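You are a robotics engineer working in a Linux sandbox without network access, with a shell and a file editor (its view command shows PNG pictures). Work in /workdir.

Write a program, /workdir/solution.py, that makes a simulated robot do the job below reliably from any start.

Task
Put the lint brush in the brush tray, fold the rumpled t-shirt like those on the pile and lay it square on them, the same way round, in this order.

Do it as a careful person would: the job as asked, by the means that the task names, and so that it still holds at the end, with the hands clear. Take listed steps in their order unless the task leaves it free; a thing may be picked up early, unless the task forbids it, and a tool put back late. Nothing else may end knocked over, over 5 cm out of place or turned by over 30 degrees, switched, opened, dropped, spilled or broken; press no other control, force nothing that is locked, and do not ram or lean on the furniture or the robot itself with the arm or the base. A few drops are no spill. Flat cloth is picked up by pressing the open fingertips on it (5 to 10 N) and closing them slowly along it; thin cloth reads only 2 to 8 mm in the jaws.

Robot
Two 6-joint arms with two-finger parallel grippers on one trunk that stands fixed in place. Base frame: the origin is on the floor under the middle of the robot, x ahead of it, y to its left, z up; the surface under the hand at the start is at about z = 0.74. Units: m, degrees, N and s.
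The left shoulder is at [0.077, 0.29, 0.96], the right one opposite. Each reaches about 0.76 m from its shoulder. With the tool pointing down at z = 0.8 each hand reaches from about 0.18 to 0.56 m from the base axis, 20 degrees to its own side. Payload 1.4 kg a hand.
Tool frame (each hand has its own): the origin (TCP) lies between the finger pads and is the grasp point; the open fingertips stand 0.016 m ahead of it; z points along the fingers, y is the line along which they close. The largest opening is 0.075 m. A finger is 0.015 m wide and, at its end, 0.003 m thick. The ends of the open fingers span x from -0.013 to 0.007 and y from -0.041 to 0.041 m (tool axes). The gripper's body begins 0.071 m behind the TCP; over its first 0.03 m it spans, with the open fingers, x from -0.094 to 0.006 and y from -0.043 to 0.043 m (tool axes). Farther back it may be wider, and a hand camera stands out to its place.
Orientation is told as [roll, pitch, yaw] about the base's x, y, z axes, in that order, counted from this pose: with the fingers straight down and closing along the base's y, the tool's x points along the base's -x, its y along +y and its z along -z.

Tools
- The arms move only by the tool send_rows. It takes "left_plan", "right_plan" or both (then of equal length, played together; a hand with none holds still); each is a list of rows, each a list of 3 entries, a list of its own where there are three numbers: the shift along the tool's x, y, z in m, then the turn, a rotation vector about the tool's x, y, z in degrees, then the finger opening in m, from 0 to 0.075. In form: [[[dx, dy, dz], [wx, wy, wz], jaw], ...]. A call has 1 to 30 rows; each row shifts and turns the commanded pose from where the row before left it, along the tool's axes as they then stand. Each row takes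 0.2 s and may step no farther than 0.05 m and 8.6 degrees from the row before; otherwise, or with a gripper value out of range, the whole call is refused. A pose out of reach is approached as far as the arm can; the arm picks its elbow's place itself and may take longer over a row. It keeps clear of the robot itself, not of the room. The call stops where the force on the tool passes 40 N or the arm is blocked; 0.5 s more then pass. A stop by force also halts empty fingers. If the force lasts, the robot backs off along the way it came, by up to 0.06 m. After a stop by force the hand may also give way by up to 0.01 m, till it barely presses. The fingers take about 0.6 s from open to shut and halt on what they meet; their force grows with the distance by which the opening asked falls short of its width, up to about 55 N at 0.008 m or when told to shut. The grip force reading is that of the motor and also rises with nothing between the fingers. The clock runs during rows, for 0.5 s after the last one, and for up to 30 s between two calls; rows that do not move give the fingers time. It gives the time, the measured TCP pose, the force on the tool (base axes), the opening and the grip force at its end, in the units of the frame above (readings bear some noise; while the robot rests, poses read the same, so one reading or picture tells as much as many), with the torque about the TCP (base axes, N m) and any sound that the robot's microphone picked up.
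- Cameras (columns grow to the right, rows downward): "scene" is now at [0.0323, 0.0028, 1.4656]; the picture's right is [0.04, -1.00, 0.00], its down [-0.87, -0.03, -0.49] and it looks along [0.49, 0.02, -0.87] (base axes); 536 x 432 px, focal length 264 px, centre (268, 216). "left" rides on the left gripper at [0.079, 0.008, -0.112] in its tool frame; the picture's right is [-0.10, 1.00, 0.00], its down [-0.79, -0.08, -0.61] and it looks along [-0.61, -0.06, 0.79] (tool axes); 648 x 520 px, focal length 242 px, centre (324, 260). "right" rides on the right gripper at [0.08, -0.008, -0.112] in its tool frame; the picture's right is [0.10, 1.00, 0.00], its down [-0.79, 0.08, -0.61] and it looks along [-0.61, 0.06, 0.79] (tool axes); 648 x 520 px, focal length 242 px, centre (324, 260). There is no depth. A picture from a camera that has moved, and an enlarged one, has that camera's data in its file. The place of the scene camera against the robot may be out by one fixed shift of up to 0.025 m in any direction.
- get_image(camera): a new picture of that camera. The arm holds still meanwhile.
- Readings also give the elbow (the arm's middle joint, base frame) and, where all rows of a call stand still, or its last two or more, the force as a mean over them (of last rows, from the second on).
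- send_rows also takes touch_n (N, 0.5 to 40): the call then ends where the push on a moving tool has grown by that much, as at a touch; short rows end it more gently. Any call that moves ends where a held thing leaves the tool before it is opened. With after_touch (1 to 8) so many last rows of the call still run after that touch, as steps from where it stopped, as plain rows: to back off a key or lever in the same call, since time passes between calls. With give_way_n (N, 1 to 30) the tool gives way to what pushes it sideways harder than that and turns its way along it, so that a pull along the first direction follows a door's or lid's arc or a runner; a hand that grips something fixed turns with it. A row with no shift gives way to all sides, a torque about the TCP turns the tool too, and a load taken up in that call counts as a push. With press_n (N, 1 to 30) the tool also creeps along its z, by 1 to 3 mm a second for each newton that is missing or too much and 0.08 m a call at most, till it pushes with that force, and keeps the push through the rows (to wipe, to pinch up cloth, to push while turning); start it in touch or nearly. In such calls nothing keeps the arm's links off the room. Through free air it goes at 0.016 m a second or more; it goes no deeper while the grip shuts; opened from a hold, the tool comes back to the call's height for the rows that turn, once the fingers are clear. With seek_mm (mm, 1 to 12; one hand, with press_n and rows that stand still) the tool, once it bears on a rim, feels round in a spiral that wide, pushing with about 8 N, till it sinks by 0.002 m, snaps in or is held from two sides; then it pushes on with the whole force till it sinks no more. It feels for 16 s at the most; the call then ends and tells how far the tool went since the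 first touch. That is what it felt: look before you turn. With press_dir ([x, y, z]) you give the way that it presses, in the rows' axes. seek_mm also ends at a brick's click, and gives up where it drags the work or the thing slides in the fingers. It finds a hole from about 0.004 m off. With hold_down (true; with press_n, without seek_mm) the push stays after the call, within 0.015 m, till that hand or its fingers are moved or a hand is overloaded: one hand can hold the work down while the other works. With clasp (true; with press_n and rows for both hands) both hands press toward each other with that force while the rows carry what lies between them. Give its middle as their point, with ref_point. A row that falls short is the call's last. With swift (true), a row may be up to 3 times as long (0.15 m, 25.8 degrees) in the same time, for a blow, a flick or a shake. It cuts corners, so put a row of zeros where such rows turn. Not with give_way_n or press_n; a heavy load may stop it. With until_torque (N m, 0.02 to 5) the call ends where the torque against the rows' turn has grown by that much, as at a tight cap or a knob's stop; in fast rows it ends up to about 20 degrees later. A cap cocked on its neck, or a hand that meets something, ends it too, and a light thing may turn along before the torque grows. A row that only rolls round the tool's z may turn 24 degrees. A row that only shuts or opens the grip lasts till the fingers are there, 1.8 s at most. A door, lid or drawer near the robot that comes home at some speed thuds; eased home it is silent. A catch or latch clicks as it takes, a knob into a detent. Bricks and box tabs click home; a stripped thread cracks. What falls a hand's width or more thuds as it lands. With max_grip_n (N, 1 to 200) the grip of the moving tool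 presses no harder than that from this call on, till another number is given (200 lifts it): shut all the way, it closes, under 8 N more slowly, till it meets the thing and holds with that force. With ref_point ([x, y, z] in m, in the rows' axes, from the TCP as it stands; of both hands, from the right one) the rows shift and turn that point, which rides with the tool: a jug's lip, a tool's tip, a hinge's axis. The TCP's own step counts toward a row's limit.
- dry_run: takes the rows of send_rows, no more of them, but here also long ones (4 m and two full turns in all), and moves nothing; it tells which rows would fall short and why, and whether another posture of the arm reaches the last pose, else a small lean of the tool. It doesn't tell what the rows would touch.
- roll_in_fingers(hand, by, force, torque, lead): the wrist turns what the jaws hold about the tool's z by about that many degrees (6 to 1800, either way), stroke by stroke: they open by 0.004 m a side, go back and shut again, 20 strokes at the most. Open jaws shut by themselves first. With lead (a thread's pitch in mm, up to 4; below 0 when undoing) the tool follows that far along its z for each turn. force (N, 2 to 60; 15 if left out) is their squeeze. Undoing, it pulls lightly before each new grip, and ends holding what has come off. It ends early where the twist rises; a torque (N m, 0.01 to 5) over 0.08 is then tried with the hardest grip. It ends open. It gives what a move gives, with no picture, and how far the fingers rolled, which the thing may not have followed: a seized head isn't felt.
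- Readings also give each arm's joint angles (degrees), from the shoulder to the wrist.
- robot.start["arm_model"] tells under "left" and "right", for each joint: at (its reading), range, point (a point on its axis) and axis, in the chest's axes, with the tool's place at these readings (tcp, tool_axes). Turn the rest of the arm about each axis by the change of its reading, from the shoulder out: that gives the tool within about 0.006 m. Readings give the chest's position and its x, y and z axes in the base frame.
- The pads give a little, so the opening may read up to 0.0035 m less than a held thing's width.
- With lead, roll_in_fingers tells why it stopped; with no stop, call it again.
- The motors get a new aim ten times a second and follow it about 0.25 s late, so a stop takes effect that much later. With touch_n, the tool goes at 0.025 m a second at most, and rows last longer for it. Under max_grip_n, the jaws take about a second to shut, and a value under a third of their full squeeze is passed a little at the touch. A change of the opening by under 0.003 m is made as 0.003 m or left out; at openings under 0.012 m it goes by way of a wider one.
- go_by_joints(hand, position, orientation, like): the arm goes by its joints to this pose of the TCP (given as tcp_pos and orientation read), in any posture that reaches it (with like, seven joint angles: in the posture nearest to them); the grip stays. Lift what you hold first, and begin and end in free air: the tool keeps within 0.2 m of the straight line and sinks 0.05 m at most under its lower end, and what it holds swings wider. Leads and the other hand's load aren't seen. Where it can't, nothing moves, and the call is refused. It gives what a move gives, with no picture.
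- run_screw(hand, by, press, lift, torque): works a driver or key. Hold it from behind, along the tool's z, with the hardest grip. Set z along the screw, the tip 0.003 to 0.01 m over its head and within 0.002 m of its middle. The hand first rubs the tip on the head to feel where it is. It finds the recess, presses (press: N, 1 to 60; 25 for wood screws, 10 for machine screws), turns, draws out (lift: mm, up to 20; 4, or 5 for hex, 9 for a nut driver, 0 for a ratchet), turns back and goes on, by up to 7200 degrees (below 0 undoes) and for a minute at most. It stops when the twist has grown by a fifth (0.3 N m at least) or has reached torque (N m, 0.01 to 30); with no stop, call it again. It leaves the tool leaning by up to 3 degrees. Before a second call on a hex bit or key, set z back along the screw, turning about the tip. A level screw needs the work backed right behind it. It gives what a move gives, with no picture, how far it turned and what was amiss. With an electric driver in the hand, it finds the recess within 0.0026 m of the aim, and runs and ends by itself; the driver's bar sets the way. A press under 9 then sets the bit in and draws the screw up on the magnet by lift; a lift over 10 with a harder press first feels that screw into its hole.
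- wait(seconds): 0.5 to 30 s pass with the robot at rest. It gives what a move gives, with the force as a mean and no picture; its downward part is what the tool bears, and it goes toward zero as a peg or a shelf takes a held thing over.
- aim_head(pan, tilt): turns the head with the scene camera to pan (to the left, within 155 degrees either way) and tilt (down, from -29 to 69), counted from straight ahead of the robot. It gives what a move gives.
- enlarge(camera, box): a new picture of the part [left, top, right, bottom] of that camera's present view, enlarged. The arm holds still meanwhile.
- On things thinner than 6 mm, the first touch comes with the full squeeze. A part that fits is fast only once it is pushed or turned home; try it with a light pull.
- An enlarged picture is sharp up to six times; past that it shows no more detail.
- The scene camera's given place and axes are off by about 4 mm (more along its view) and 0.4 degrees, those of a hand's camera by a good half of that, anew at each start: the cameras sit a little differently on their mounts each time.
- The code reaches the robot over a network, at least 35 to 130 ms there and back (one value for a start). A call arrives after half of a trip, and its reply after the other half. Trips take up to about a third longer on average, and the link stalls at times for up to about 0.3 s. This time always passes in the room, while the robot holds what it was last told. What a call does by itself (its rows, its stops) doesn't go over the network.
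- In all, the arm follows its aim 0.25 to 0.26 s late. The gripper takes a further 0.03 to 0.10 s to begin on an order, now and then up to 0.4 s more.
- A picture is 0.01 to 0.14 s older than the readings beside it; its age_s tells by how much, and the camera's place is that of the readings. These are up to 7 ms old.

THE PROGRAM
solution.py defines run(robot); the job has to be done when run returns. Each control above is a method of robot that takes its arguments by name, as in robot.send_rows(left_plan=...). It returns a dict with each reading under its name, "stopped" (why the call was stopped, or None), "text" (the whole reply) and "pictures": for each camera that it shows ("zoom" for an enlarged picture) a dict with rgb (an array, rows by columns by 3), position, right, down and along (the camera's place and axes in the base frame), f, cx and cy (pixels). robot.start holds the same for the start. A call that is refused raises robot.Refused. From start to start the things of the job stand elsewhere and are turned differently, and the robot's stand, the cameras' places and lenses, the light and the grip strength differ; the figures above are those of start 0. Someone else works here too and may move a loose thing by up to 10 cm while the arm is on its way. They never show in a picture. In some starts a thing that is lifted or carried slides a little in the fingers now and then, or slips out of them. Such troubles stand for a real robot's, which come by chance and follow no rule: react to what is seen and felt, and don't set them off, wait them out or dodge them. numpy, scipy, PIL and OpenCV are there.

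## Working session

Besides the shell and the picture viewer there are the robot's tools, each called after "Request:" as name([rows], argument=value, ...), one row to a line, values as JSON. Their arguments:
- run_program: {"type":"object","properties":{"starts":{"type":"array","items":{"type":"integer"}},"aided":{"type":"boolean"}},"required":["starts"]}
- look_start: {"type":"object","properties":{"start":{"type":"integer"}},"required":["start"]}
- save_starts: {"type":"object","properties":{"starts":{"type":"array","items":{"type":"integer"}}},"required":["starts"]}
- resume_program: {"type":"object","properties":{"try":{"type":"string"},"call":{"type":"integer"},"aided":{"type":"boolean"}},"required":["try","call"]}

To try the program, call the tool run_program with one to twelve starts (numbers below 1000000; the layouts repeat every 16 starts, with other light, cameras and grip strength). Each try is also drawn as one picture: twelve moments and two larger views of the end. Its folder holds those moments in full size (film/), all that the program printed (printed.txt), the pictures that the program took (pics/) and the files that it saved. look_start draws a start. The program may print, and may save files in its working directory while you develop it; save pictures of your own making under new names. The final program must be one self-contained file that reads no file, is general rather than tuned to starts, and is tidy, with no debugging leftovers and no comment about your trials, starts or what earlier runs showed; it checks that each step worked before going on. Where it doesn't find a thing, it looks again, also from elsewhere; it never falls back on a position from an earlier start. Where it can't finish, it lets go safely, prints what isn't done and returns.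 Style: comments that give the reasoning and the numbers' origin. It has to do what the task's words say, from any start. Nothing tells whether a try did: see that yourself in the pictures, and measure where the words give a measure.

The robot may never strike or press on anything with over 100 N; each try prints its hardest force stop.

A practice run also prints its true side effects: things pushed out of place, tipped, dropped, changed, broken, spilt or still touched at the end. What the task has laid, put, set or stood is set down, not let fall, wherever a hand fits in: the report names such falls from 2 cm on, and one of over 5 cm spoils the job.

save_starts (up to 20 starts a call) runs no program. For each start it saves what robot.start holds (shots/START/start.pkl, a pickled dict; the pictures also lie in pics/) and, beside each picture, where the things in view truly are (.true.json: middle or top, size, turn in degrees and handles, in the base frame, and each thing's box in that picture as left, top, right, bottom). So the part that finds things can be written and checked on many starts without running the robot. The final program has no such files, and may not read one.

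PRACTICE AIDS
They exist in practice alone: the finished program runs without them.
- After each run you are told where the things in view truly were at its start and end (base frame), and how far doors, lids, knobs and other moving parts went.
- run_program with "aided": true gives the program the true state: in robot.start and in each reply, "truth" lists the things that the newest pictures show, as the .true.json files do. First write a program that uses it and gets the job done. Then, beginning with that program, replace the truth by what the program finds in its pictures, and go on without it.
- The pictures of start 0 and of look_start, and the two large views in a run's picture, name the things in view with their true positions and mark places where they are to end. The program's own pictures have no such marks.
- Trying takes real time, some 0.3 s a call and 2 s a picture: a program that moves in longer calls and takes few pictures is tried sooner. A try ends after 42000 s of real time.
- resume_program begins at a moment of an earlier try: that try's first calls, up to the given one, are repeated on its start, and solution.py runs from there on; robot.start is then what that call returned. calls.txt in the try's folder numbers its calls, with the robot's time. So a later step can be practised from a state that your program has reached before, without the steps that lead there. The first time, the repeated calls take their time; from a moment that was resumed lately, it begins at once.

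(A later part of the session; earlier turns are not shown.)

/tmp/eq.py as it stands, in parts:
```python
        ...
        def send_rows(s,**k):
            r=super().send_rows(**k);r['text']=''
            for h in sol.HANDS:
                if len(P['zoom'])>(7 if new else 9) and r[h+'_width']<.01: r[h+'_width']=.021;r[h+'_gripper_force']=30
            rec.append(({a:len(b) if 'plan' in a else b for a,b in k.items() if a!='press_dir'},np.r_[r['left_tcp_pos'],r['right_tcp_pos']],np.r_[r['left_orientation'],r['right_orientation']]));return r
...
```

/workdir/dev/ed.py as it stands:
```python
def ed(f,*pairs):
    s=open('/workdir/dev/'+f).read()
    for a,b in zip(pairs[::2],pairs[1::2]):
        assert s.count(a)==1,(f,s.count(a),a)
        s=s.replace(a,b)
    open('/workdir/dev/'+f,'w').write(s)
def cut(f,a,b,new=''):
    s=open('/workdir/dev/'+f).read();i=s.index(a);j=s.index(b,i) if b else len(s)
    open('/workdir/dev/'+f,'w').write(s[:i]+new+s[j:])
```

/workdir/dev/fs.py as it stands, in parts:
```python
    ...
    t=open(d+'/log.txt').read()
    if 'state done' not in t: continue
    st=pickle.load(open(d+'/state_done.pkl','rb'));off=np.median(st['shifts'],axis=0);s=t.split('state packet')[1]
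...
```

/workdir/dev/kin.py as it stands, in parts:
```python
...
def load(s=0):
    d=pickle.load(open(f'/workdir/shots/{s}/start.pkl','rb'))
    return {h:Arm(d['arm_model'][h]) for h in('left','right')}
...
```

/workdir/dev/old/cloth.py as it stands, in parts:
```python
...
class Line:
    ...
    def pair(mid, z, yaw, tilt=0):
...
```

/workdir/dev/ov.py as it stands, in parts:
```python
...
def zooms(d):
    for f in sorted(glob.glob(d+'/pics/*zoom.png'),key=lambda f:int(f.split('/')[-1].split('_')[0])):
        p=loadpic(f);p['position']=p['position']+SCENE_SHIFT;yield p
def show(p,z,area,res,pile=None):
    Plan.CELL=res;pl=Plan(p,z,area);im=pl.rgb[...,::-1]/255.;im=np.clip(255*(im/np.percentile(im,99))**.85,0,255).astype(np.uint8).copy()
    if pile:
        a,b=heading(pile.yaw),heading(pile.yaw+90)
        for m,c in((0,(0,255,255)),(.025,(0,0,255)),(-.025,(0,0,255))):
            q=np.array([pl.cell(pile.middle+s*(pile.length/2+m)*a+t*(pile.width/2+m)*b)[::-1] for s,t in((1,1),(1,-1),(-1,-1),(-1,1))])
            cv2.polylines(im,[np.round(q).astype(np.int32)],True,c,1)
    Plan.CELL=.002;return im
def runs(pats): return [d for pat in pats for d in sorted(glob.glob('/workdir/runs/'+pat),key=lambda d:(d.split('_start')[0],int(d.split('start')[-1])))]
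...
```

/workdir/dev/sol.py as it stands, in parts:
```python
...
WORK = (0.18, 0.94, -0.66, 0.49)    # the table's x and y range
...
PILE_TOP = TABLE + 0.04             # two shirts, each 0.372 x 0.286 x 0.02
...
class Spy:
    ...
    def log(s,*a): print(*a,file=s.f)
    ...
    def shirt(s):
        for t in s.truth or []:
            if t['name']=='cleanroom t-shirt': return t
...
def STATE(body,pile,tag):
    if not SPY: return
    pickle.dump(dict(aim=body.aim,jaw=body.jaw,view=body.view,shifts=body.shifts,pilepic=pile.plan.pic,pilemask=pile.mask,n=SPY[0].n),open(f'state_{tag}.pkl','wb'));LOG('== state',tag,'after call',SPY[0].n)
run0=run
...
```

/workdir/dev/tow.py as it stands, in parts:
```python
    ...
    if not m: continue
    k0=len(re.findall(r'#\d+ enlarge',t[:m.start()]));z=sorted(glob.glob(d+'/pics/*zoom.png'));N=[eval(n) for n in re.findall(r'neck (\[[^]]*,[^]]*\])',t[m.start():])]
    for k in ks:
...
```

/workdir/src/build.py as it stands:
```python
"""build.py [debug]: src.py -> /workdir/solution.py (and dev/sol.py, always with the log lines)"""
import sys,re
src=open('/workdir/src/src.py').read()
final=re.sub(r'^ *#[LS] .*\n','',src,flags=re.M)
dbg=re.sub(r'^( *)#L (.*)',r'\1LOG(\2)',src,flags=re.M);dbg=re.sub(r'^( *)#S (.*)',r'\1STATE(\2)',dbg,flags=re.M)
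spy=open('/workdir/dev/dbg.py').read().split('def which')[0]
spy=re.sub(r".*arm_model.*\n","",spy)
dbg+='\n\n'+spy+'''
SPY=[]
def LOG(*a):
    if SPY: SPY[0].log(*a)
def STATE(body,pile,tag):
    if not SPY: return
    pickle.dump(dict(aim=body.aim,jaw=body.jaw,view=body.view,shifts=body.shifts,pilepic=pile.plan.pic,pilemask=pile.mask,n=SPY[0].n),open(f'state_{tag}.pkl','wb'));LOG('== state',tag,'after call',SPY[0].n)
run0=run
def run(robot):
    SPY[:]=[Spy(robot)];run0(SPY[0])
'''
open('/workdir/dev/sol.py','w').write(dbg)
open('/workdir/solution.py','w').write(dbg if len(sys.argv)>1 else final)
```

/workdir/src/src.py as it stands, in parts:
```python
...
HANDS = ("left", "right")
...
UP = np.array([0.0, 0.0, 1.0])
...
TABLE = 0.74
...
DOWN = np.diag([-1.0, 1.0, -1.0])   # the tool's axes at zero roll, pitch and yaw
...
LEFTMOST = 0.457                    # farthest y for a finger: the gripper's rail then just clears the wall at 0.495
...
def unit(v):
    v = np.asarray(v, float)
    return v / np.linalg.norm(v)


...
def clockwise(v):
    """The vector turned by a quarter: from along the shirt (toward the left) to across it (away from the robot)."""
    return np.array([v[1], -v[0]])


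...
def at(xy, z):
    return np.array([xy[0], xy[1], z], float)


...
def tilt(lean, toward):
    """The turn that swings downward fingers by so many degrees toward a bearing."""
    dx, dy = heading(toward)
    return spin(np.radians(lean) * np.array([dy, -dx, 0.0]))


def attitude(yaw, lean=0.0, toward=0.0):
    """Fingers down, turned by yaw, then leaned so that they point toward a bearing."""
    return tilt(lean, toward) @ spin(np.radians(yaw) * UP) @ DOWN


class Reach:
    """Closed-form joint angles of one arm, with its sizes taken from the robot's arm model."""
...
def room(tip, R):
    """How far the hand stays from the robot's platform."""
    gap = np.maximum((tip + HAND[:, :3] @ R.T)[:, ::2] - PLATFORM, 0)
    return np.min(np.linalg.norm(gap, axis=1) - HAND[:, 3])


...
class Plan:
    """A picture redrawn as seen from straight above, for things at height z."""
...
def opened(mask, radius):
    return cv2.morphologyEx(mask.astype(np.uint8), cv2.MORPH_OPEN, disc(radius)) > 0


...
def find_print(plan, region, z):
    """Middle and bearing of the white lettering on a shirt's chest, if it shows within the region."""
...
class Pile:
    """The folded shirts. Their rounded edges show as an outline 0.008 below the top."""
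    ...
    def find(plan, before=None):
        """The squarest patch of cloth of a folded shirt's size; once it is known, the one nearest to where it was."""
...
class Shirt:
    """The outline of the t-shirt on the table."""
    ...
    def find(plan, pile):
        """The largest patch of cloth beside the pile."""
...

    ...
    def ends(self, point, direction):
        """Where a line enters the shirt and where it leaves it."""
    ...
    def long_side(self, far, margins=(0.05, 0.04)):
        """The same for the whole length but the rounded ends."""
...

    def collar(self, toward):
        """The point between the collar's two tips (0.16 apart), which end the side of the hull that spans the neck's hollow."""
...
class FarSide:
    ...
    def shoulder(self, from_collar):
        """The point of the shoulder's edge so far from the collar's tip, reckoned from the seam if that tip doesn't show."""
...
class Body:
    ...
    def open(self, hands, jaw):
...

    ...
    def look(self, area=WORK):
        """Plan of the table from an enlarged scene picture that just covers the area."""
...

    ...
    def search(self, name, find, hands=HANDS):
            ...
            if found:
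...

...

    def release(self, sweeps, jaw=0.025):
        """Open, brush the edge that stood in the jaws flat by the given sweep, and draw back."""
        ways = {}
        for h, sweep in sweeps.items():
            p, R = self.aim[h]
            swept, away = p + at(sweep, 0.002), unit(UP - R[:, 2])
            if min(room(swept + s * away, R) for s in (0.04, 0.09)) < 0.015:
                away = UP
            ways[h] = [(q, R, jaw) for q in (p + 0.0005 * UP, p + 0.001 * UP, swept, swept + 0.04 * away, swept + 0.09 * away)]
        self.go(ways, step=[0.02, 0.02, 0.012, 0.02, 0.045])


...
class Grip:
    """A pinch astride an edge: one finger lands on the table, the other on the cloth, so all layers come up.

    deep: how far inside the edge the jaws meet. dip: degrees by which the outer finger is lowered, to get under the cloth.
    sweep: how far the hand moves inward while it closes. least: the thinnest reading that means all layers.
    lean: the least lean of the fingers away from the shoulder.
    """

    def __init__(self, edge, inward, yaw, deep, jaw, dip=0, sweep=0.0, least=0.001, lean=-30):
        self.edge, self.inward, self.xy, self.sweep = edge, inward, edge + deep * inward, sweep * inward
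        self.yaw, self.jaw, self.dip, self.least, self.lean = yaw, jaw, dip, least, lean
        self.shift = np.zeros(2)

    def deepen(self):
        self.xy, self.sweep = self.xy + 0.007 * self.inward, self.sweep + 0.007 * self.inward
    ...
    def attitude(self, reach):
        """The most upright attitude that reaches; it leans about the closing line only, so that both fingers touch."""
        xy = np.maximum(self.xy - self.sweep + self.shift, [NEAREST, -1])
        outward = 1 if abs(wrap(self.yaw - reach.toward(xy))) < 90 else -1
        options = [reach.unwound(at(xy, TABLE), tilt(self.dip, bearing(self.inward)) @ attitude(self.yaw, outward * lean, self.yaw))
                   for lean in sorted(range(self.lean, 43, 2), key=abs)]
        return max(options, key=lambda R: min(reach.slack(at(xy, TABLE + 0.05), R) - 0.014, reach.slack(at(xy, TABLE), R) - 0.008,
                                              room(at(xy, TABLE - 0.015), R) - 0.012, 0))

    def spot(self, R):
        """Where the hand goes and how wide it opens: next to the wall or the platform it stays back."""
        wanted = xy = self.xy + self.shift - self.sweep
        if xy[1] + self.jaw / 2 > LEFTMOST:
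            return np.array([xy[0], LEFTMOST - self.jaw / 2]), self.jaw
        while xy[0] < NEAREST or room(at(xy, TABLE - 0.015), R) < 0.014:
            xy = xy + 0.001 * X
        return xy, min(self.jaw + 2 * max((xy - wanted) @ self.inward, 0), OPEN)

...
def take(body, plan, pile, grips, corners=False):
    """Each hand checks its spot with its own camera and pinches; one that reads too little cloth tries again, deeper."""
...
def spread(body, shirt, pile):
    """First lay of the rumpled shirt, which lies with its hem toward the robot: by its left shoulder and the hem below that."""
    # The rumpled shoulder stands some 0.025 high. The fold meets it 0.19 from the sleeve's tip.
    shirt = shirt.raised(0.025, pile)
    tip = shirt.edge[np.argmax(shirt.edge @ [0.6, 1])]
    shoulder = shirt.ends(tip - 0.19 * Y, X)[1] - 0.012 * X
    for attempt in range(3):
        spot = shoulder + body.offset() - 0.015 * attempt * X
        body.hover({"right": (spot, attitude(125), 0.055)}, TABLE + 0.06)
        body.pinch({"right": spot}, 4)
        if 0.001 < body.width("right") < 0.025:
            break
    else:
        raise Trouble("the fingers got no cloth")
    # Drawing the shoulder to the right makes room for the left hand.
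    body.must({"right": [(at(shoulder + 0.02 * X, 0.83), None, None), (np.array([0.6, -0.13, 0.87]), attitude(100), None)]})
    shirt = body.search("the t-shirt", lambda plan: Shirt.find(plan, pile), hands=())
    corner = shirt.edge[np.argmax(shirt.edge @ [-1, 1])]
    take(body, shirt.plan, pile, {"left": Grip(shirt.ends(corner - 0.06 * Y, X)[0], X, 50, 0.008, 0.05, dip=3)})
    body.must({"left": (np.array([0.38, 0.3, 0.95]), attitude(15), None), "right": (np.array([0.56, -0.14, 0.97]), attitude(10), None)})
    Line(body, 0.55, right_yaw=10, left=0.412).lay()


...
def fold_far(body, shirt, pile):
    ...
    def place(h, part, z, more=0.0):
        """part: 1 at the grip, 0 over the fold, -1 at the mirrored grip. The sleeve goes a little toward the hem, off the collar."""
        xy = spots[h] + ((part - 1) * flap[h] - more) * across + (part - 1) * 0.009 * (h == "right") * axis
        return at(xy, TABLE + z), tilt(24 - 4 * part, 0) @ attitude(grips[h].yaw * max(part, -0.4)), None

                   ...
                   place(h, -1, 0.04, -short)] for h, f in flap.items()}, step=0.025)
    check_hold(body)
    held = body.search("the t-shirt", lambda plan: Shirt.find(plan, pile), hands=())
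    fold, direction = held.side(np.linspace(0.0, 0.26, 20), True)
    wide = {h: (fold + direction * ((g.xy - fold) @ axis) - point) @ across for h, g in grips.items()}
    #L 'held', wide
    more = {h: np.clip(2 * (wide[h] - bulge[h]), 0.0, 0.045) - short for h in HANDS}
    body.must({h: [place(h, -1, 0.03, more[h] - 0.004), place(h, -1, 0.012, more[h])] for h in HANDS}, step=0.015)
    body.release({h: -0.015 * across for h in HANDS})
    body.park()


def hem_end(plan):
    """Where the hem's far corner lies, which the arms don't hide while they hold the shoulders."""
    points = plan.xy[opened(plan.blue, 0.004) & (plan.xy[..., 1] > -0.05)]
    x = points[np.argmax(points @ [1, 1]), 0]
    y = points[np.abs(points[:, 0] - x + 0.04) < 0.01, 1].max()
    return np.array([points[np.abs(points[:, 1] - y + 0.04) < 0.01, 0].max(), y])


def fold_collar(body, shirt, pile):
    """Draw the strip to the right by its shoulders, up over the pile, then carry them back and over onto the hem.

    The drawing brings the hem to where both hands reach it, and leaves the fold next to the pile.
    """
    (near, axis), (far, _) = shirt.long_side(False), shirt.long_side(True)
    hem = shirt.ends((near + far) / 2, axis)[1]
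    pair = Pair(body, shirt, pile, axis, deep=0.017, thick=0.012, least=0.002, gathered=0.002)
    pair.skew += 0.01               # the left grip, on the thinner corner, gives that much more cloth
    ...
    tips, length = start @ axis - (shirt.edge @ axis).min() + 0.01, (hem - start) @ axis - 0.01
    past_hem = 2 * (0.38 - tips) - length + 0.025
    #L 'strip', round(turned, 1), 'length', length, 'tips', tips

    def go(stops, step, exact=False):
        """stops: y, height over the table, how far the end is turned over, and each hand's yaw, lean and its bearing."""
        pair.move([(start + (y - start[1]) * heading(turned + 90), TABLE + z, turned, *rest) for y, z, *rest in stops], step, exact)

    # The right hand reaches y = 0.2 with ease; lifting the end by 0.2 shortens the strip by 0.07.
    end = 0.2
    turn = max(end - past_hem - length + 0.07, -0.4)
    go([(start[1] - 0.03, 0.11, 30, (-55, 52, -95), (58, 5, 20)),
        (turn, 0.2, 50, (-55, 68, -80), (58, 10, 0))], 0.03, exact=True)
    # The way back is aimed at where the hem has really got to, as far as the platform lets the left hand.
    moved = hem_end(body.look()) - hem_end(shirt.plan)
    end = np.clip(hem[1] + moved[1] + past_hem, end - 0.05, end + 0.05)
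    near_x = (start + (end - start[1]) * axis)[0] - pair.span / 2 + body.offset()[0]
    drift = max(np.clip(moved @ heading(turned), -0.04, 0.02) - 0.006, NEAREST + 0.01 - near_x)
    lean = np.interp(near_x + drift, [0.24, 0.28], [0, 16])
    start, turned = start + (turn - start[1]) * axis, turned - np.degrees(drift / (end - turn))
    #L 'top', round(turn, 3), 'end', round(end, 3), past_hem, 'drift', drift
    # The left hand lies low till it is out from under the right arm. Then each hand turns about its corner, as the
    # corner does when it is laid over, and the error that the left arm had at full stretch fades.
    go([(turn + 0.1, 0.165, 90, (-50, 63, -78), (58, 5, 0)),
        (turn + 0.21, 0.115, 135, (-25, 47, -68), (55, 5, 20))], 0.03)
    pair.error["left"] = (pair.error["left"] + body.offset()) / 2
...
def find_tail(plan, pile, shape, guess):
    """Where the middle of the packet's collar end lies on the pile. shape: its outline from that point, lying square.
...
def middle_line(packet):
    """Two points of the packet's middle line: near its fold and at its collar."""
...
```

```bash
cd /workdir/dev; python3 - <<'E'
from ed import *
f='../src/src.py'
cut(f,'def hem_end(plan):','def fold_collar(','''def far_edge(plan, y):
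    """The cloth's farthest point at that y. The arms hide the rest while they hold the shoulders."""
    return np.array([plan.xy[opened(plan.blue, 0.004) & (np.abs(plan.xy[..., 1] - y) < 0.012), 0].max(), y])


''')
ed(f,'''    # The right hand reaches y = 0.2 with ease; lifting the end by 0.2 shortens the strip by 0.07.
    end = 0.2
    turn = max(end - past_hem - length + 0.07, -0.4)
''','''    # The left hand reaches to y = -0.4 and the right one to 0.2. Lifting the end by 0.2 shortens the strip by 0.066.
    turn = max(0.204 - past_hem - length + 0.066, -0.4)
    drawn = hem[1] - (turn + length - 0.066)
    end = hem[1] - drawn + past_hem
''','''    # The way back is aimed at where the hem has really got to, as far as the platform lets the left hand.
    moved = hem_end(body.look()) - hem_end(shirt.plan)
    end = np.clip(hem[1] + moved[1] + past_hem, end - 0.05, end + 0.05)
''','''    # The drawn strip drifts sideways. The way back follows that, as far as the platform lets the left hand.
    moved = far_edge(body.look(), 0) - far_edge(shirt.plan, drawn)
''','-0.04, 0.02) - 0.006','-0.04, 0.02) - 0.005',
'''            swept, away = p + at(sweep, 0.002), unit(UP - R[:, 2])
''','''            swept, off_wall = p + at(sweep, 0.002), at(-0.5 * Y, 0) * (p[1] > LEFTMOST - 0.05)
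            away = unit(UP - R[:, 2] + off_wall)
''','''        return at(xy, TABLE + z), tilt(24''','''        xy[1] = min(xy[1], LEFTMOST - 0.03)
        return at(xy, TABLE + z), tilt(24''',
'''    lean: the least lean of the fingers away from the shoulder.
''','''    lean: the least lean of the fingers away from the shoulder. clear: the room to keep from the platform.
''','least=0.001, lean=-30):','least=0.001, lean=-30, clear=0.014):',
'self.least, self.lean = yaw, jaw, dip, least, lean','self.least, self.lean, self.clear = yaw, jaw, dip, least, lean, clear',
'room(at(xy, TABLE - 0.015), R) - 0.012, 0))','room(at(xy, TABLE - 0.015), R) - self.clear + 0.002, 0))',
'R) < 0.014:','R) < self.clear:',
'''    take(body, shirt.plan, pile, {"left": Grip(shirt.ends(corner - 0.06 * Y, X)[0], X, 50, 0.008, 0.05, dip=3)})
''','''    # At this hem the hand's camera comes down past the platform's edge, and a wrist 6 degrees off shifts it by 0.015.
    take(body, shirt.plan, pile, {"left": Grip(shirt.ends(corner - 0.06 * Y, X)[0], X, 50, 0.008, 0.05, dip=3, clear=0.022)})
''')
E
grep -n -A3 "^def far_edge" ../src/src.py; grep -c "def fold_collar" ../src/src.py; python3 ../src/build.py debug; python3 - <<'E'
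import sys;sys.path.insert(0,'/workdir/dev')
from sol import *
S=pickle.load(open('/workdir/shots/1/start.pkl','rb'));r=Reach(S['arm_model']['left'],S['chest position'])
for c in(.014,.022,.026):
    g=Grip(np.array([.215,.09]),X,50,.008,.05,dip=3,clear=c);R=g.attitude(r);print(Rotation.from_matrix(R@DOWN).as_euler('xyz',degrees=True).round(),g.spot(R),room(at(g.spot(R)[0],.742),R))
E
grep -h -A5 -m1 '^sight left' ../runs/06[013]*/log.txt | grep -A0 '^sight' | cut -c12-50 | tr '\n' ';'; python3 /tmp/eq.py 2>&1 | grep -v CLOSE | sed -n '1,3p;9,16p' | cut -c1-150
```

```text
1202:def far_edge(plan, y):
1203-    """The cloth's farthest point at that y. The arms hide the rest while they hold the shoulders."""
1204-    return np.array([plan.xy[opened(plan.blue, 0.004) & (np.abs(plan.xy[..., 1] - y) < 0.012), 0].max(), y])
1205-
1
[-2. 14. 49.] (array([0.23, 0.09]), np.float64(0.06400000000000002)) 0.021609611600072003
[-2. 18. 49.] (array([0.23, 0.09]), np.float64(0.06400000000000002)) 0.029176604641638012
[-2. 20. 49.] (array([0.23, 0.09]), np.float64(0.06400000000000002)) 0.032866629638199474
[0.217 0.112] [-0.006 -0.008] 0.024;;[0.229 0.104] [-0.01  -0.004] 0.01;;[0.227 0.106] [-0.014 -0.012] 0.008;;[0.227 0.106] [-0.01  -0.002] 0.009;;[0.223 0.096] [-0.008 -0.008] 0.008;;[0.221 0.1  ] [-0.004 -0.002] 0.015;;[0.219 0.116] [-0.002 -0.022] 0.01;;[0.219 0.108] [-0.01 -0.01] 0.031;;[0.211 0.1  ] [ 0.006 -0.008] 0.011;;[0.215 0.104] [ 0.002 -0.008] 0.007;;[0.217 0.1  ] [ 0.    -0.012] 0.012;;[0.225 0.096] [-0.004  0.006] 0.01;;[0.225 0.106] [-0.012  0.004] 0.007;;[0.229 0.106] [-0.01   0.002] 0.005;;[0.217 0.1  ] [ 0.    -0.014] 0.02;;[0.223 0.102] [-0.006 -0.008] 0.008;;[0.223 0.09 ] [-0.006  0.008] 0.021;;[0.215 0.1  ] [0.002 0.002] 0.009;153 {'zoom': 2, 'left': 0, 'right':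 0}
The t-shirt lies on the pile: it passes the pile's edges by 0.2 cm and its print is 0.6 cm off.
153 {'zoom': 1, 'left': 0, 'right': 0}
29 {'left_plan': 12} {'left_plan': 13} [ 1.  1. -0. -0.  0.  0.] [-0.  4. -0.  0. -0. -0.]
30 {'left_plan': 1}  [ 2.  2.  1. -0.  0.  0.] [-0.  4. -0.  0. -0. -0.]
31 {'left_plan': 2}  [ 2.  2.  1. -0.  0.  0.] [-0.  4. -0.  0. -0. -0.]
32 {'left_plan': 10, 'press_n': 6, 'max_grip_n': 35}  [ 2.  2.  1. -0.  0.  0.] [-0.  4. -0.  0. -0. -0.]
33 {'left_plan': 2}  [ 2.  2.  1. -0.  0.  0.] [-0.  4. -0.  0. -0. -0.]
45 {'left_plan': 7, 'right_plan': 7}  [ -0. -22.  -3.  -0.   0.   0.] [ 0.  0. -0.  0.  0. -0.]
66 {'left_plan': 7, 'right_plan': 7}  [ -0. -22.  -3.  -0.   0.   0.] [ 0.  0. -0. -0. -0. -0.]
87 {'left_plan': 7, 'right_plan': 7}  [ -0. -22.  -3.  -0.   0.   0.] [ 0. -0.  0. -0. -0. -0.]
```

```bash
cd /workdir/dev; python3 - <<'E'
from ed import *
f='../src/src.py'
ed(f,'''            swept, off_wall = p + at(sweep, 0.002), at(-0.5 * Y, 0) * (p[1] > LEFTMOST - 0.05)
            away = unit(UP - R[:, 2] + off_wall)
''','''            swept, away = p + at(sweep, 0.002), unit(UP - R[:, 2] - at(0.5 * Y, 0) * (h == at_wall))
''','def release(self, sweeps, jaw=0.025):','def release(self, sweeps, at_wall=None, jaw=0.025):',
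'''by the given sweep, and draw back."""''','''by the given sweep, and draw back (off the wall, for a hand at it)."""''',
'body.release({h: -0.015 * across for h in HANDS})','body.release({h: -0.015 * across for h in HANDS}, at_wall="left")')
E
python3 ../src/build.py debug; python3 /tmp/eq.py 2>&1 | grep -v CLOSE | sed -n '1,3p;14,24p' | cut -c1-150
```

```text
153 {'zoom': 2, 'left': 0, 'right': 0}
The t-shirt lies on the pile: it passes the pile's edges by 0.2 cm and its print is 0.6 cm off.
153 {'zoom': 1, 'left': 0, 'right': 0}
94 {'left_plan': 15, 'right_plan': 15}  [-0. -8.  0. -0.  0.  0.] [ 0. -0. -0.  0. -0. -0.]
95 {'left_plan': 4, 'right_plan': 4}  [-0. -9.  0. -0.  0.  0.] [ 0. -0. -0.  0. -0. -0.]
96 {'left_plan': 8, 'right_plan': 8}  [  1. -31.  -3.  -0.   0.   0.] [ 0. -0. -0.  0. -0. -0.]
115 {'left_plan': 10, 'right_plan': 10}  [ 0.  0. -0. -0.  0.  0.] [-3.  0.  2. -0. -0. -0.]
116 {'right_plan': 1} {'left_plan': 1, 'right_plan': 1} [0. 0. 2. 0. 0. 0.] [-3.  0.  2. -0. -0. -0.]
117 {'left_plan': 10, 'right_plan': 10} {'left_plan': 9, 'right_plan': 9} [-1.  1.  0. -0.  0.  0.] [-6. -4.  3. -0. -0. -0.]
118 {'left_plan': 8, 'right_plan': 8}  [-1. -0.  2. -1.  0.  0.] [-0. -0. -0. -0. -0. -0.]
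119 {'left_plan': 13, 'right_plan': 13}  [-1. -0.  1. -1.  0.  0.] [ 0. -0.  0.  0. -0.  0.]
120 {'left_plan': 5, 'right_plan': 5}  [-1. -0.  1. -1.  0.  0.] [ 0. -0.  0.  0. -0.  0.]
121 {'left_plan': 2, 'right_plan': 2}  [-1. -0.  1. -1.  0.  0.] [ 0. -0.  0.  0. -0.  0.]
122 {'left_plan': 9, 'right_plan': 9}  [-1. -0.  1. -1.  0.  0.] [ 0. -0.  0. -0.  0.  0.]
```

Request:
run_program(starts=[48,49,50,51,52,53])

```text
start 48: the program ran to its end; ended at 354 s after 199 calls; force stops 0; side effects: none; picture: runs/064_start48/film.png
truly, at the start (base frame, m): lint brush middle [0.439, 0.333, 0.752], turned -24.0 degrees; brush tray top [0.726, -0.392, 0.744], turned -59.0 degrees; cleanroom t-shirt middle [0.451, -0.041, 0.754], its own corners (two of the hem, then the upper outer ends) [[0.212, 0.164, 0.742], [0.201, -0.19, 0.764], [0.577, -0.237, 0.743], [0.594, 0.231, 0.747]], the middle of its top edge [0.597, -0.049, 0.77], 44% lying open; folded cleanroom t-shirt middle [0.367, -0.396, 0.769], turned -89.0 degrees; folded cleanroom t-shirt middle [0.385, -0.403, 0.749], turned -91.0 degrees
truly, at the end (base frame, m): lint brush middle [0.728, -0.388, 0.756], turned -74.0 degrees; brush tray top [0.725, -0.392, 0.744], turned -59.0 degrees; cleanroom t-shirt middle [0.335, -0.397, 0.793], its own corners (two of the hem, then the upper outer ends) [[0.454, -0.322, 0.785], [0.438, -0.45, 0.793], [0.33, -0.451, 0.788], [0.402, -0.444, 0.815]], the middle of its top edge [0.514, -0.396, 0.781], 28% lying open; folded cleanroom t-shirt middle [0.367, -0.396, 0.769], turned -89.0 degrees; folded cleanroom t-shirt middle [0.385, -0.403, 0.749], turned -91.0 degrees
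The t-shirt lies on the pile: it passes the pile's edges by 1.3 cm and its print is 1.2 cm off.

start 49: the program ran to its end; ended at 333 s after 198 calls; force stops 0; side effects: none; picture: runs/064_start49/film.png
truly, at the start (base frame, m): lint brush middle [0.401, 0.337, 0.752], turned -8.0 degrees; cleanroom t-shirt middle [0.451, -0.041, 0.754], its own corners (two of the hem, then the upper outer ends) [[0.212, 0.164, 0.742], [0.201, -0.19, 0.764], [0.577, -0.237, 0.743], [0.594, 0.231, 0.747]], the middle of its top edge [0.597, -0.049, 0.77], 44% lying open; folded cleanroom t-shirt middle [0.367, -0.396, 0.769], turned -89.0 degrees; folded cleanroom t-shirt middle [0.385, -0.403, 0.749], turned -91.0 degrees
truly, at the end (base frame, m): lint brush middle [0.692, -0.328, 0.756], turned -94.0 degrees; brush tray top [0.686, -0.323, 0.744], turned -90.0 degrees; cleanroom t-shirt middle [0.333, -0.399, 0.795], its own corners (two of the hem, then the upper outer ends) [[0.44, -0.32, 0.793], [0.449, -0.488, 0.783], [0.317, -0.446, 0.785], [0.387, -0.397, 0.792]], the middle of its top edge [0.52, -0.394, 0.781], 28% lying open; folded cleanroom t-shirt middle [0.367, -0.396, 0.769], turned -89.0 degrees; folded cleanroom t-shirt middle [0.385, -0.403, 0.749], turned -91.0 degrees
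The t-shirt lies on the pile: it passes the pile's edges by 0.7 cm and its print is 0.5 cm off.

start 50: the program ran to its end; ended at 345 s after 200 calls; force stops 0; side effects: none; picture: runs/064_start50/film.png
truly, at the start (base frame, m): lint brush middle [0.332, 0.304, 0.752], turned -35.0 degrees; brush tray top [0.738, -0.373, 0.744], turned -80.0 degrees; cleanroom t-shirt middle [0.451, -0.041, 0.754], its own corners (two of the hem, then the upper outer ends) [[0.212, 0.164, 0.742], [0.201, -0.19, 0.764], [0.577, -0.237, 0.743], [0.594, 0.231, 0.747]], the middle of its top edge [0.597, -0.049, 0.77], 44% lying open; folded cleanroom t-shirt middle [0.367, -0.396, 0.769], turned -89.0 degrees; folded cleanroom t-shirt middle [0.385, -0.403, 0.749], turned -91.0 degrees
truly, at the end (base frame, m): lint brush middle [0.727, -0.364, 0.756], turned -83.0 degrees; brush tray top [0.735, -0.372, 0.744], turned -80.0 degrees; cleanroom t-shirt middle [0.356, -0.406, 0.794], its own corners (two of the hem, then the upper outer ends) [[0.479, -0.314, 0.786], [0.464, -0.42, 0.79], [0.369, -0.443, 0.804], [0.404, -0.437, 0.814]], the middle of its top edge [0.533, -0.414, 0.781], 27% lying open; folded cleanroom t-shirt middle [0.367, -0.396, 0.769], turned -89.0 degrees; folded cleanroom t-shirt middle [0.385, -0.403, 0.749], turned -91.0 degrees
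The t-shirt lies on the pile: it passes the pile's edges by 0.3 cm and its print is 2.2 cm off.

start 51: the program ran to its end; ended at 363 s after 201 calls; force stops 0; side effects: none; picture: runs/064_start51/film.png
truly, at the start (base frame, m): lint brush middle [0.41, 0.292, 0.752], turned 5.0 degrees; cleanroom t-shirt middle [0.451, -0.041, 0.754], its own corners (two of the hem, then the upper outer ends) [[0.212, 0.164, 0.742], [0.201, -0.19, 0.764], [0.577, -0.237, 0.743], [0.594, 0.231, 0.747]], the middle of its top edge [0.597, -0.049, 0.77], 44% lying open; folded cleanroom t-shirt middle [0.367, -0.396, 0.769], turned -89.0 degrees; folded cleanroom t-shirt middle [0.385, -0.403, 0.749], turned -91.0 degrees
truly, at the end (base frame, m): lint brush middle [0.689, -0.34, 0.756], turned -91.0 degrees; brush tray top [0.685, -0.365, 0.744], turned -86.0 degrees; cleanroom t-shirt middle [0.335, -0.396, 0.793], its own corners (two of the hem, then the upper outer ends) [[0.429, -0.296, 0.785], [0.436, -0.43, 0.791], [0.337, -0.431, 0.784], [0.403, -0.404, 0.784]], the middle of its top edge [0.523, -0.387, 0.781], 29% lying open; folded cleanroom t-shirt middle [0.367, -0.396, 0.769], turned -89.0 degrees; folded cleanroom t-shirt middle [0.385, -0.403, 0.749], turned -91.0 degrees
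Stopped: the t-shirt doesn't lie square: it passes the pile's edges by 2.7 cm and its print is 0.1 cm off. Not done: lay it square on the pile.

start 52: the program ran to its end; ended at 317 s after 190 calls; force stops 0; side effects: none; picture: runs/064_start52/film.png
truly, at the start (base frame, m): lint brush middle [0.328, 0.245, 0.752], turned -20.0 degrees; brush tray top [0.735, -0.345, 0.744], turned -103.0 degrees; cleanroom t-shirt middle [0.451, -0.041, 0.754], its own corners (two of the hem, then the upper outer ends) [[0.212, 0.164, 0.742], [0.201, -0.19, 0.764], [0.577, -0.237, 0.743], [0.594, 0.231, 0.747]], the middle of its top edge [0.597, -0.049, 0.77], 44% lying open; folded cleanroom t-shirt middle [0.367, -0.396, 0.769], turned -89.0 degrees; folded cleanroom t-shirt middle [0.385, -0.403, 0.749], turned -91.0 degrees
truly, at the end (base frame, m): lint brush middle [0.752, -0.319, 0.756], turned -103.0 degrees; brush tray top [0.734, -0.345, 0.744], turned -102.0 degrees; cleanroom t-shirt middle [0.335, -0.398, 0.794], its own corners (two of the hem, then the upper outer ends) [[0.44, -0.303, 0.785], [0.444, -0.438, 0.789], [0.337, -0.417, 0.784], [0.4, -0.424, 0.803]], the middle of its top edge [0.513, -0.395, 0.781], 27% lying open; folded cleanroom t-shirt middle [0.367, -0.396, 0.769], turned -89.0 degrees; folded cleanroom t-shirt middle [0.385, -0.403, 0.749], turned -91.0 degrees
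The t-shirt lies on the pile: it passes the pile's edges by 1.3 cm and its print is 1.2 cm off.

start 53: the program ran to its end; ended at 403 s after 228 calls; force stops 0; side effects: none; picture: runs/064_start53/film.png
truly, at the start (base frame, m): lint brush middle [0.399, 0.276, 0.752], turned 18.0 degrees; cleanroom t-shirt middle [0.451, -0.041, 0.754], its own corners (two of the hem, then the upper outer ends) [[0.212, 0.164, 0.742], [0.201, -0.19, 0.764], [0.577, -0.237, 0.743], [0.594, 0.231, 0.747]], the middle of its top edge [0.597, -0.049, 0.77], 44% lying open; folded cleanroom t-shirt middle [0.367, -0.396, 0.769], turned -89.0 degrees; folded cleanroom t-shirt middle [0.385, -0.403, 0.749], turned -91.0 degrees
truly, at the end (base frame, m): lint brush middle [0.773, -0.317, 0.756], turned -83.0 degrees; brush tray top [0.754, -0.31, 0.744], turned -79.0 degrees; cleanroom t-shirt middle [0.317, -0.396, 0.794], its own corners (two of the hem, then the upper outer ends) [[0.422, -0.335, 0.785], [0.417, -0.457, 0.793], [0.313, -0.413, 0.787], [0.406, -0.423, 0.799]], the middle of its top edge [0.503, -0.393, 0.781], 26% lying open; folded cleanroom t-shirt middle [0.367, -0.396, 0.769], turned -89.0 degrees; folded cleanroom t-shirt middle [0.385, -0.403, 0.749], turned -91.0 degrees
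Trying again: the fingers don't hold the brush's handle.
The t-shirt lies on the pile: it passes the pile's edges by 1.7 cm and its print is 2.3 cm off.
```

```bash
cd /workdir/dev; python3 ov.py '064*'; cat > ev.sh <<'E'
#!/bin/bash
for d in /workdir/runs/$1; do echo "== $(basename $d): $(grep -E 'STOP|!!' $d/log.txt | grep -v 'held thing' | sed -E 's/send_rows.*real=[0-9]+//; s/ hand out of reach, approached as far as the arm can//; s/; the commanded.*//' | tr '\n' '|')"; sed -n '/state strip/,$p' $d/log.txt | grep -E '^(pinched|pair|strip|top|packet|astray)' | sed -E 's/np.float64//g; s/(\.[0-9]{3})[0-9]+/\1/g; s/array|pinched|deep|width|eft|ight//g'"; s/[][(){}',]//g; s/0\././g" | tr -s ' ' | tr '\n' '|'; echo; done
E
chmod +x ev.sh; ./ev.sh '064*'
```

```text
== 064_start48: 
 l .029 .002| r .021 .004|pair .297 -.176 .493 -.153 .194 -.020 l: -.008 -.014 r: .005 .004 |strip 1.0 length .617 tips .054|top -.4 end .211 .058 drift .005| l .032 .006| r .025 .004|pair .305 -.092 .529 -.066 .217 -.005 l: -.011 -.006 r: -.002 -.004|packet 5.1 wide .293 .294 up -.036 .327 aside .003|astray .035 .220 -.390|
== 064_start49: 
 l .023 .003| r .021 .003|pair .280 -.153 .479 -.136 .197 -.012 l: -.004 .015 r: -.003 .007|strip 1.3 length .617 tips .055|top -.4 end .208 .057 drift -.000| l .030 .005| r .028 .006|pair .285 -.089 .501 -.074 .208 .000 l: -.006 .011 r: .003 .012|packet 3.9 wide .292 .291 up -.035 .332 aside .003|astray .021 .219 -.397|
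== 064_start50: #173  !!left: row 2 (row 2: the arm can't take that pose from this posture; short by 0.013 m and 0.0 degrees)|
 l .038 .002| r .020 .002|pair .307 -.156 .521 -.139 .212 -.008 l: -.003 -.043 r: .007 .002|strip 2.5 length .610 tips .066|top -.381 end .204 .040 drift .015| l .031 .006| r .028 .006|pair .322 -.084 .544 -.046 .217 -.012 l: -.001 -.035 r: .005 -.013|packet 6.6 wide .300 .300 up -.042 .311 aside .004|astray -.012 .226 -.386|
== 064_start51: 
 l .024 .003| r .023 .004|pair .298 -.170 .496 -.147 .195 -.018 l: -.011 -.012 r: .005 -.000|strip 1.2 length .609 tips .054|top -.4 end .21 .066 drift -.005| l .032 .006| r .031 .006|pair .288 -.085 .509 -.067 .212 -.016 l: -.014 -.007 r: -.001 -.000|packet .4 wide .306 .314 up -.043 .320 aside .001|astray .012 .233 -.385|
== 064_start52: 
 l .033 .003| r .021 .003|pair .282 -.154 .481 -.148 .196 -.004 l: -.010 -.022 r: .012 .005|strip .3 length .616 tips .063|top -.389 end .204 .042 drift .015| l .030 .005| r .027 .004|pair .302 -.082 .534 -.040 .226 -.026 l: -.009 -.017 r: .007 .001|packet 3.6 wide .304 .307 up -.041 .322 aside .003|astray .042 .226 -.385|
== 064_start53: 
 l .022 .004| r .021 .004|pair .304 -.151 .516 -.136 .210 -.003 l: -.008 -.001 r: -.013 .009|strip 2.8 length .606 tips .065|top -.383 end .204 .046 drift .015| l .031 .006| r .025 .004|pair .331 -.083 .558 -.053 .221 -.004 l: -.011 .002 r: -.022 .003 |packet 6.2 wide .297 .298 up -.035 .331 aside .006|astray .041 .233 -.397|
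```

View /workdir/view/a.png

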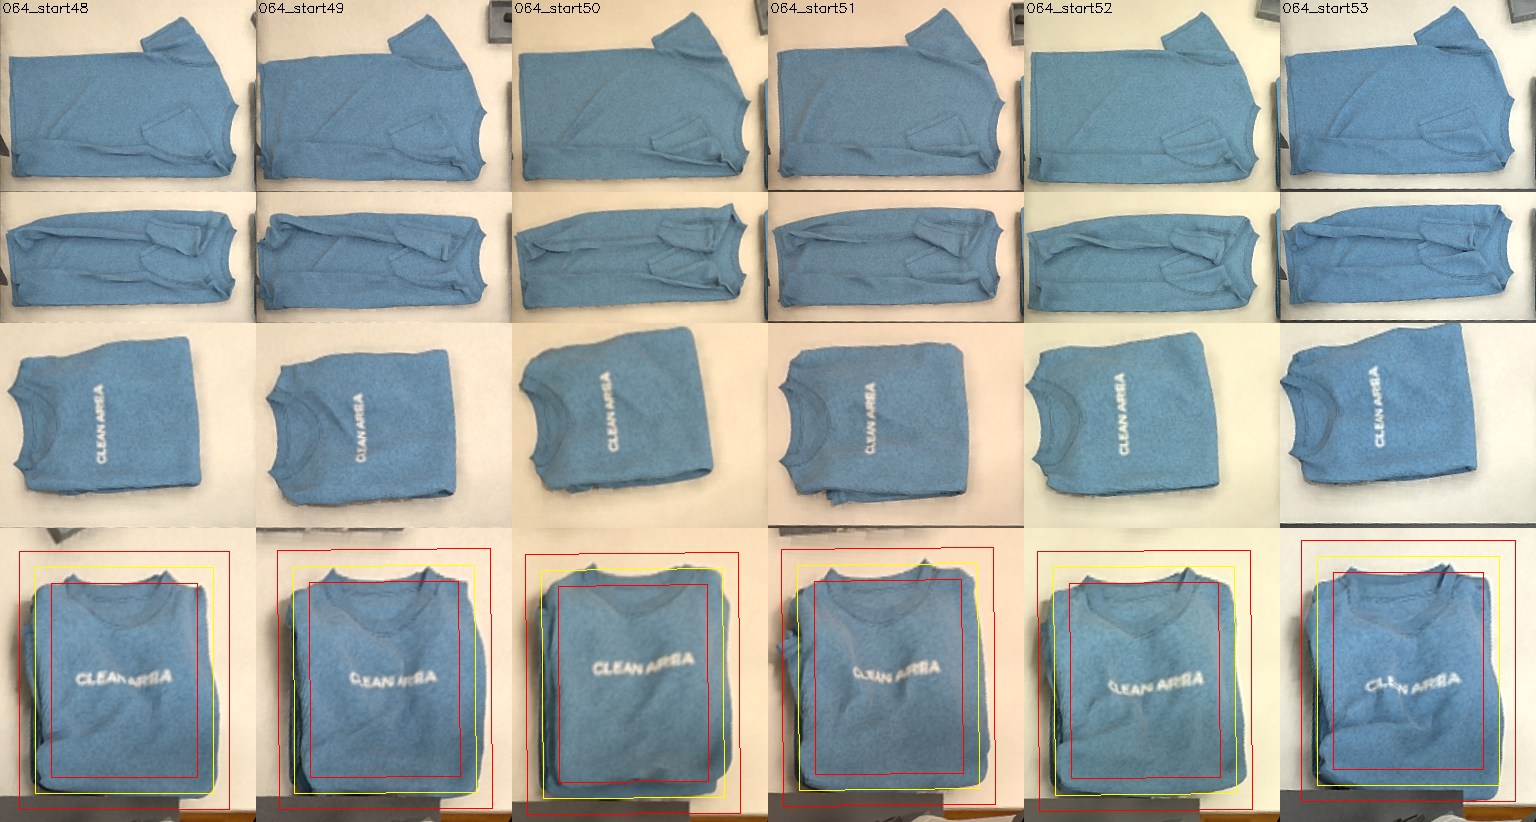

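```bash
cd /workdir/dev; cat > /tmp/k.py <<'E'
import sys,re;sys.path.insert(0,'/workdir/dev')
from ov import *
ims=[];ims2=[]
mm=lambda *a:' '.join('%4d'%round(1000*v) for v in np.hstack(a))
for d in runs(sys.argv[1:]):
    t=open(d+'/log.txt').read();Z=list(zooms(d))
    if 'state done' not in t: continue
    K=lambda tag:len(re.findall(r'#\d+ enlarge',t.split('== state '+tag)[0]))
    pile=Pile.find(Plan(Z[0],.745,WORK));pile=Pile.find(Plan(Z[K('packet')],.745,WORK),pile)
    s=Shirt.find(Plan(Z[K('strip')],.745,WORK),pile);n,ax=s.long_side(0);u=s.edge@ax;c=(s.edge-n)@clockwise(ax)
    bump=-c[u>u.max()-.07].min()
    P=Shirt.find(Plan(Z[K('packet')],.752,WORK),pile);f,tl=middle_line(P);a=unit(tl-f);u=P.edge@a;u=u.max()-u;c=(P.edge-f)@clockwise(a);col=P.collar(a)
    prof=[(-c[(u>lo)&(u<hi)].min(),c[(u>lo)&(u<hi)].max()) for lo,hi in((.05,.075),(.075,.14),(.17,.22),(.28,.33))]
    x,y=pile.middle;shape=(P.edge-tl)@np.c_[a,-clockwise(a)];shape[:,0]-=shape[:,0].max();H=Z[K('done')-1]
    T=find_tail(Plan(H,PILE_TOP+.003,(x+.054,x+.274,y-.22,y+.22)),pile,shape,pile.middle+.205*X)-pile.middle
    E=Plan(Z[K('done')],.745,WORK);now=Pile.find(E,pile);pr=find_print(E,now.mask,PILE_TOP+.03)[0]-pile.middle;pp=find_print(P.plan,P.mask,TABLE+.03)[0]
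    pm=(pp@a)-((P.edge@a).max()+(P.edge@a).min())/2
    drift=float(re.findall(r'drift (\S+)',t+' drift 0')[0]);e0=float(re.search(r'^end \[ *(\S+)',t,re.M)[1]);e1=float(re.search(r'^astray \S+ \[ *(\S+)',t,re.M)[1])
    ap=re.search(r'^at pile \[(.*)\]',t,re.M)[1].split();le=re.findall(r"^pair.*'left': array\(\[(.*?)\]",t,re.M)[-1].split(',')
    print(d[-2:],'bump',mm(bump),'drift',mm(drift),'near',mm([p[0] for p in prof]),'far',mm([p[1] for p in prof]),'col',mm((col-f)@clockwise(a)) if col is not None else '   -','| len',mm(u.max()),'tail',mm(T[0]-u.max()/2-.028),'lim',mm(e1-e0),'final',mm(pr[0]-pm),'errs',mm(float(le[0]),float(ap[0])))
    ims.append(show(H,.79,(.2,.64,-.62,-.18),.44/256))
ims=ims[-12:];cv2.imwrite('/workdir/view/a.png',np.vstack([np.hstack(ims[:6]),np.hstack(ims[6:])]) if len(ims)==12 else np.hstack(ims))
E
python3 /tmp/k.py '061*' '063*' '064*'
```

```text
37 bump    8 drift    2 near  132  150  139  135 far  129  130  140  142 col    2 | len  363 tail  -25 lim    0 final  -18 errs    6    0
38 bump   -6 drift   10 near  146  150  148  146 far  135  138  141  155 col    5 | len  361 tail   -8 lim    0 final    0 errs    3    5
39 bump    4 drift   -2 near  136  140  139  137 far  134  133  143  146 col    1 | len  364 tail  -13 lim    0 final  -13 errs   -2   -5
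40 bump    2 drift    9 near  139  143  140  140 far  139  144  143  147 col    0 | len  377 tail  -11 lim    4 final   -8 errs   -5    1
41 bump    2 drift    3 near  134  140  144  144 far  133  138  142  151 col    0 | len  378 tail  -12 lim    0 final  -12 errs   -9   -1
42 bump   -1 drift   -4 near  142  158  155  141 far  152  154  155  149 col   -6 | len  341 tail  -26 lim    0 final  -23 errs    4  -30
43 bump   -1 drift   14 near  139  142  140  138 far  141  140  144  147 col    0 | len  348 tail  -21 lim    0 final  -26 errs   -7  -38
44 bump   -5 drift   14 near  119  138  138  136 far  125  129  144  144 col   -3 | len  365 tail   -6 lim    0 final   -2 errs  -13    0
45 bump   -6 drift    6 near  131  140  144  145 far  137  138  148  150 col   -2 | len  363 tail   -4 lim    0 final   -9 errs   -8   -6
46 bump    4 drift   -2 near  139  149  145  141 far  131  143  147  153 col    5 | len  364 tail  -25 lim    0 final  -23 errs    0  -11
47 bump   -1 drift    0 near  130  138  140  137 far  127  129  141  144 col    2 | len  364 tail  -13 lim    0 final  -13 errs    4    3
48 bump   -1 drift    6 near  130  140  142  143 far  133  133  149  147 col   -1 | len  363 tail  -21 lim    0 final  -16 errs  -12   -9
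49 bump    0 drift   -1 near  136  140  137  140 far  138  151  152  146 col   -1 | len  368 tail  -15 lim    0 final  -11 errs   -6   -8
50 bump    0 drift   15 near  141  144  146  145 far  138  140  151  153 col    1 | len  354 tail    0 lim    0 final    7 errs   -2    3
51 bump    1 drift   -6 near  140  160  155  147 far  144  146  147  155 col   -3 | len  364 tail  -13 lim    0 final  -10 errs  -15  -16
52 bump   -1 drift   15 near  141  149  151  149 far  144  145  146  156 col   -1 | len  364 tail  -21 lim    0 final  -16 errs  -10   -1
53 bump   -3 drift   15 near  134  138  143  143 far  132  133  149  151 col    1 | len  368 tail  -31 lim    0 final  -32 errs  -11  -35
```

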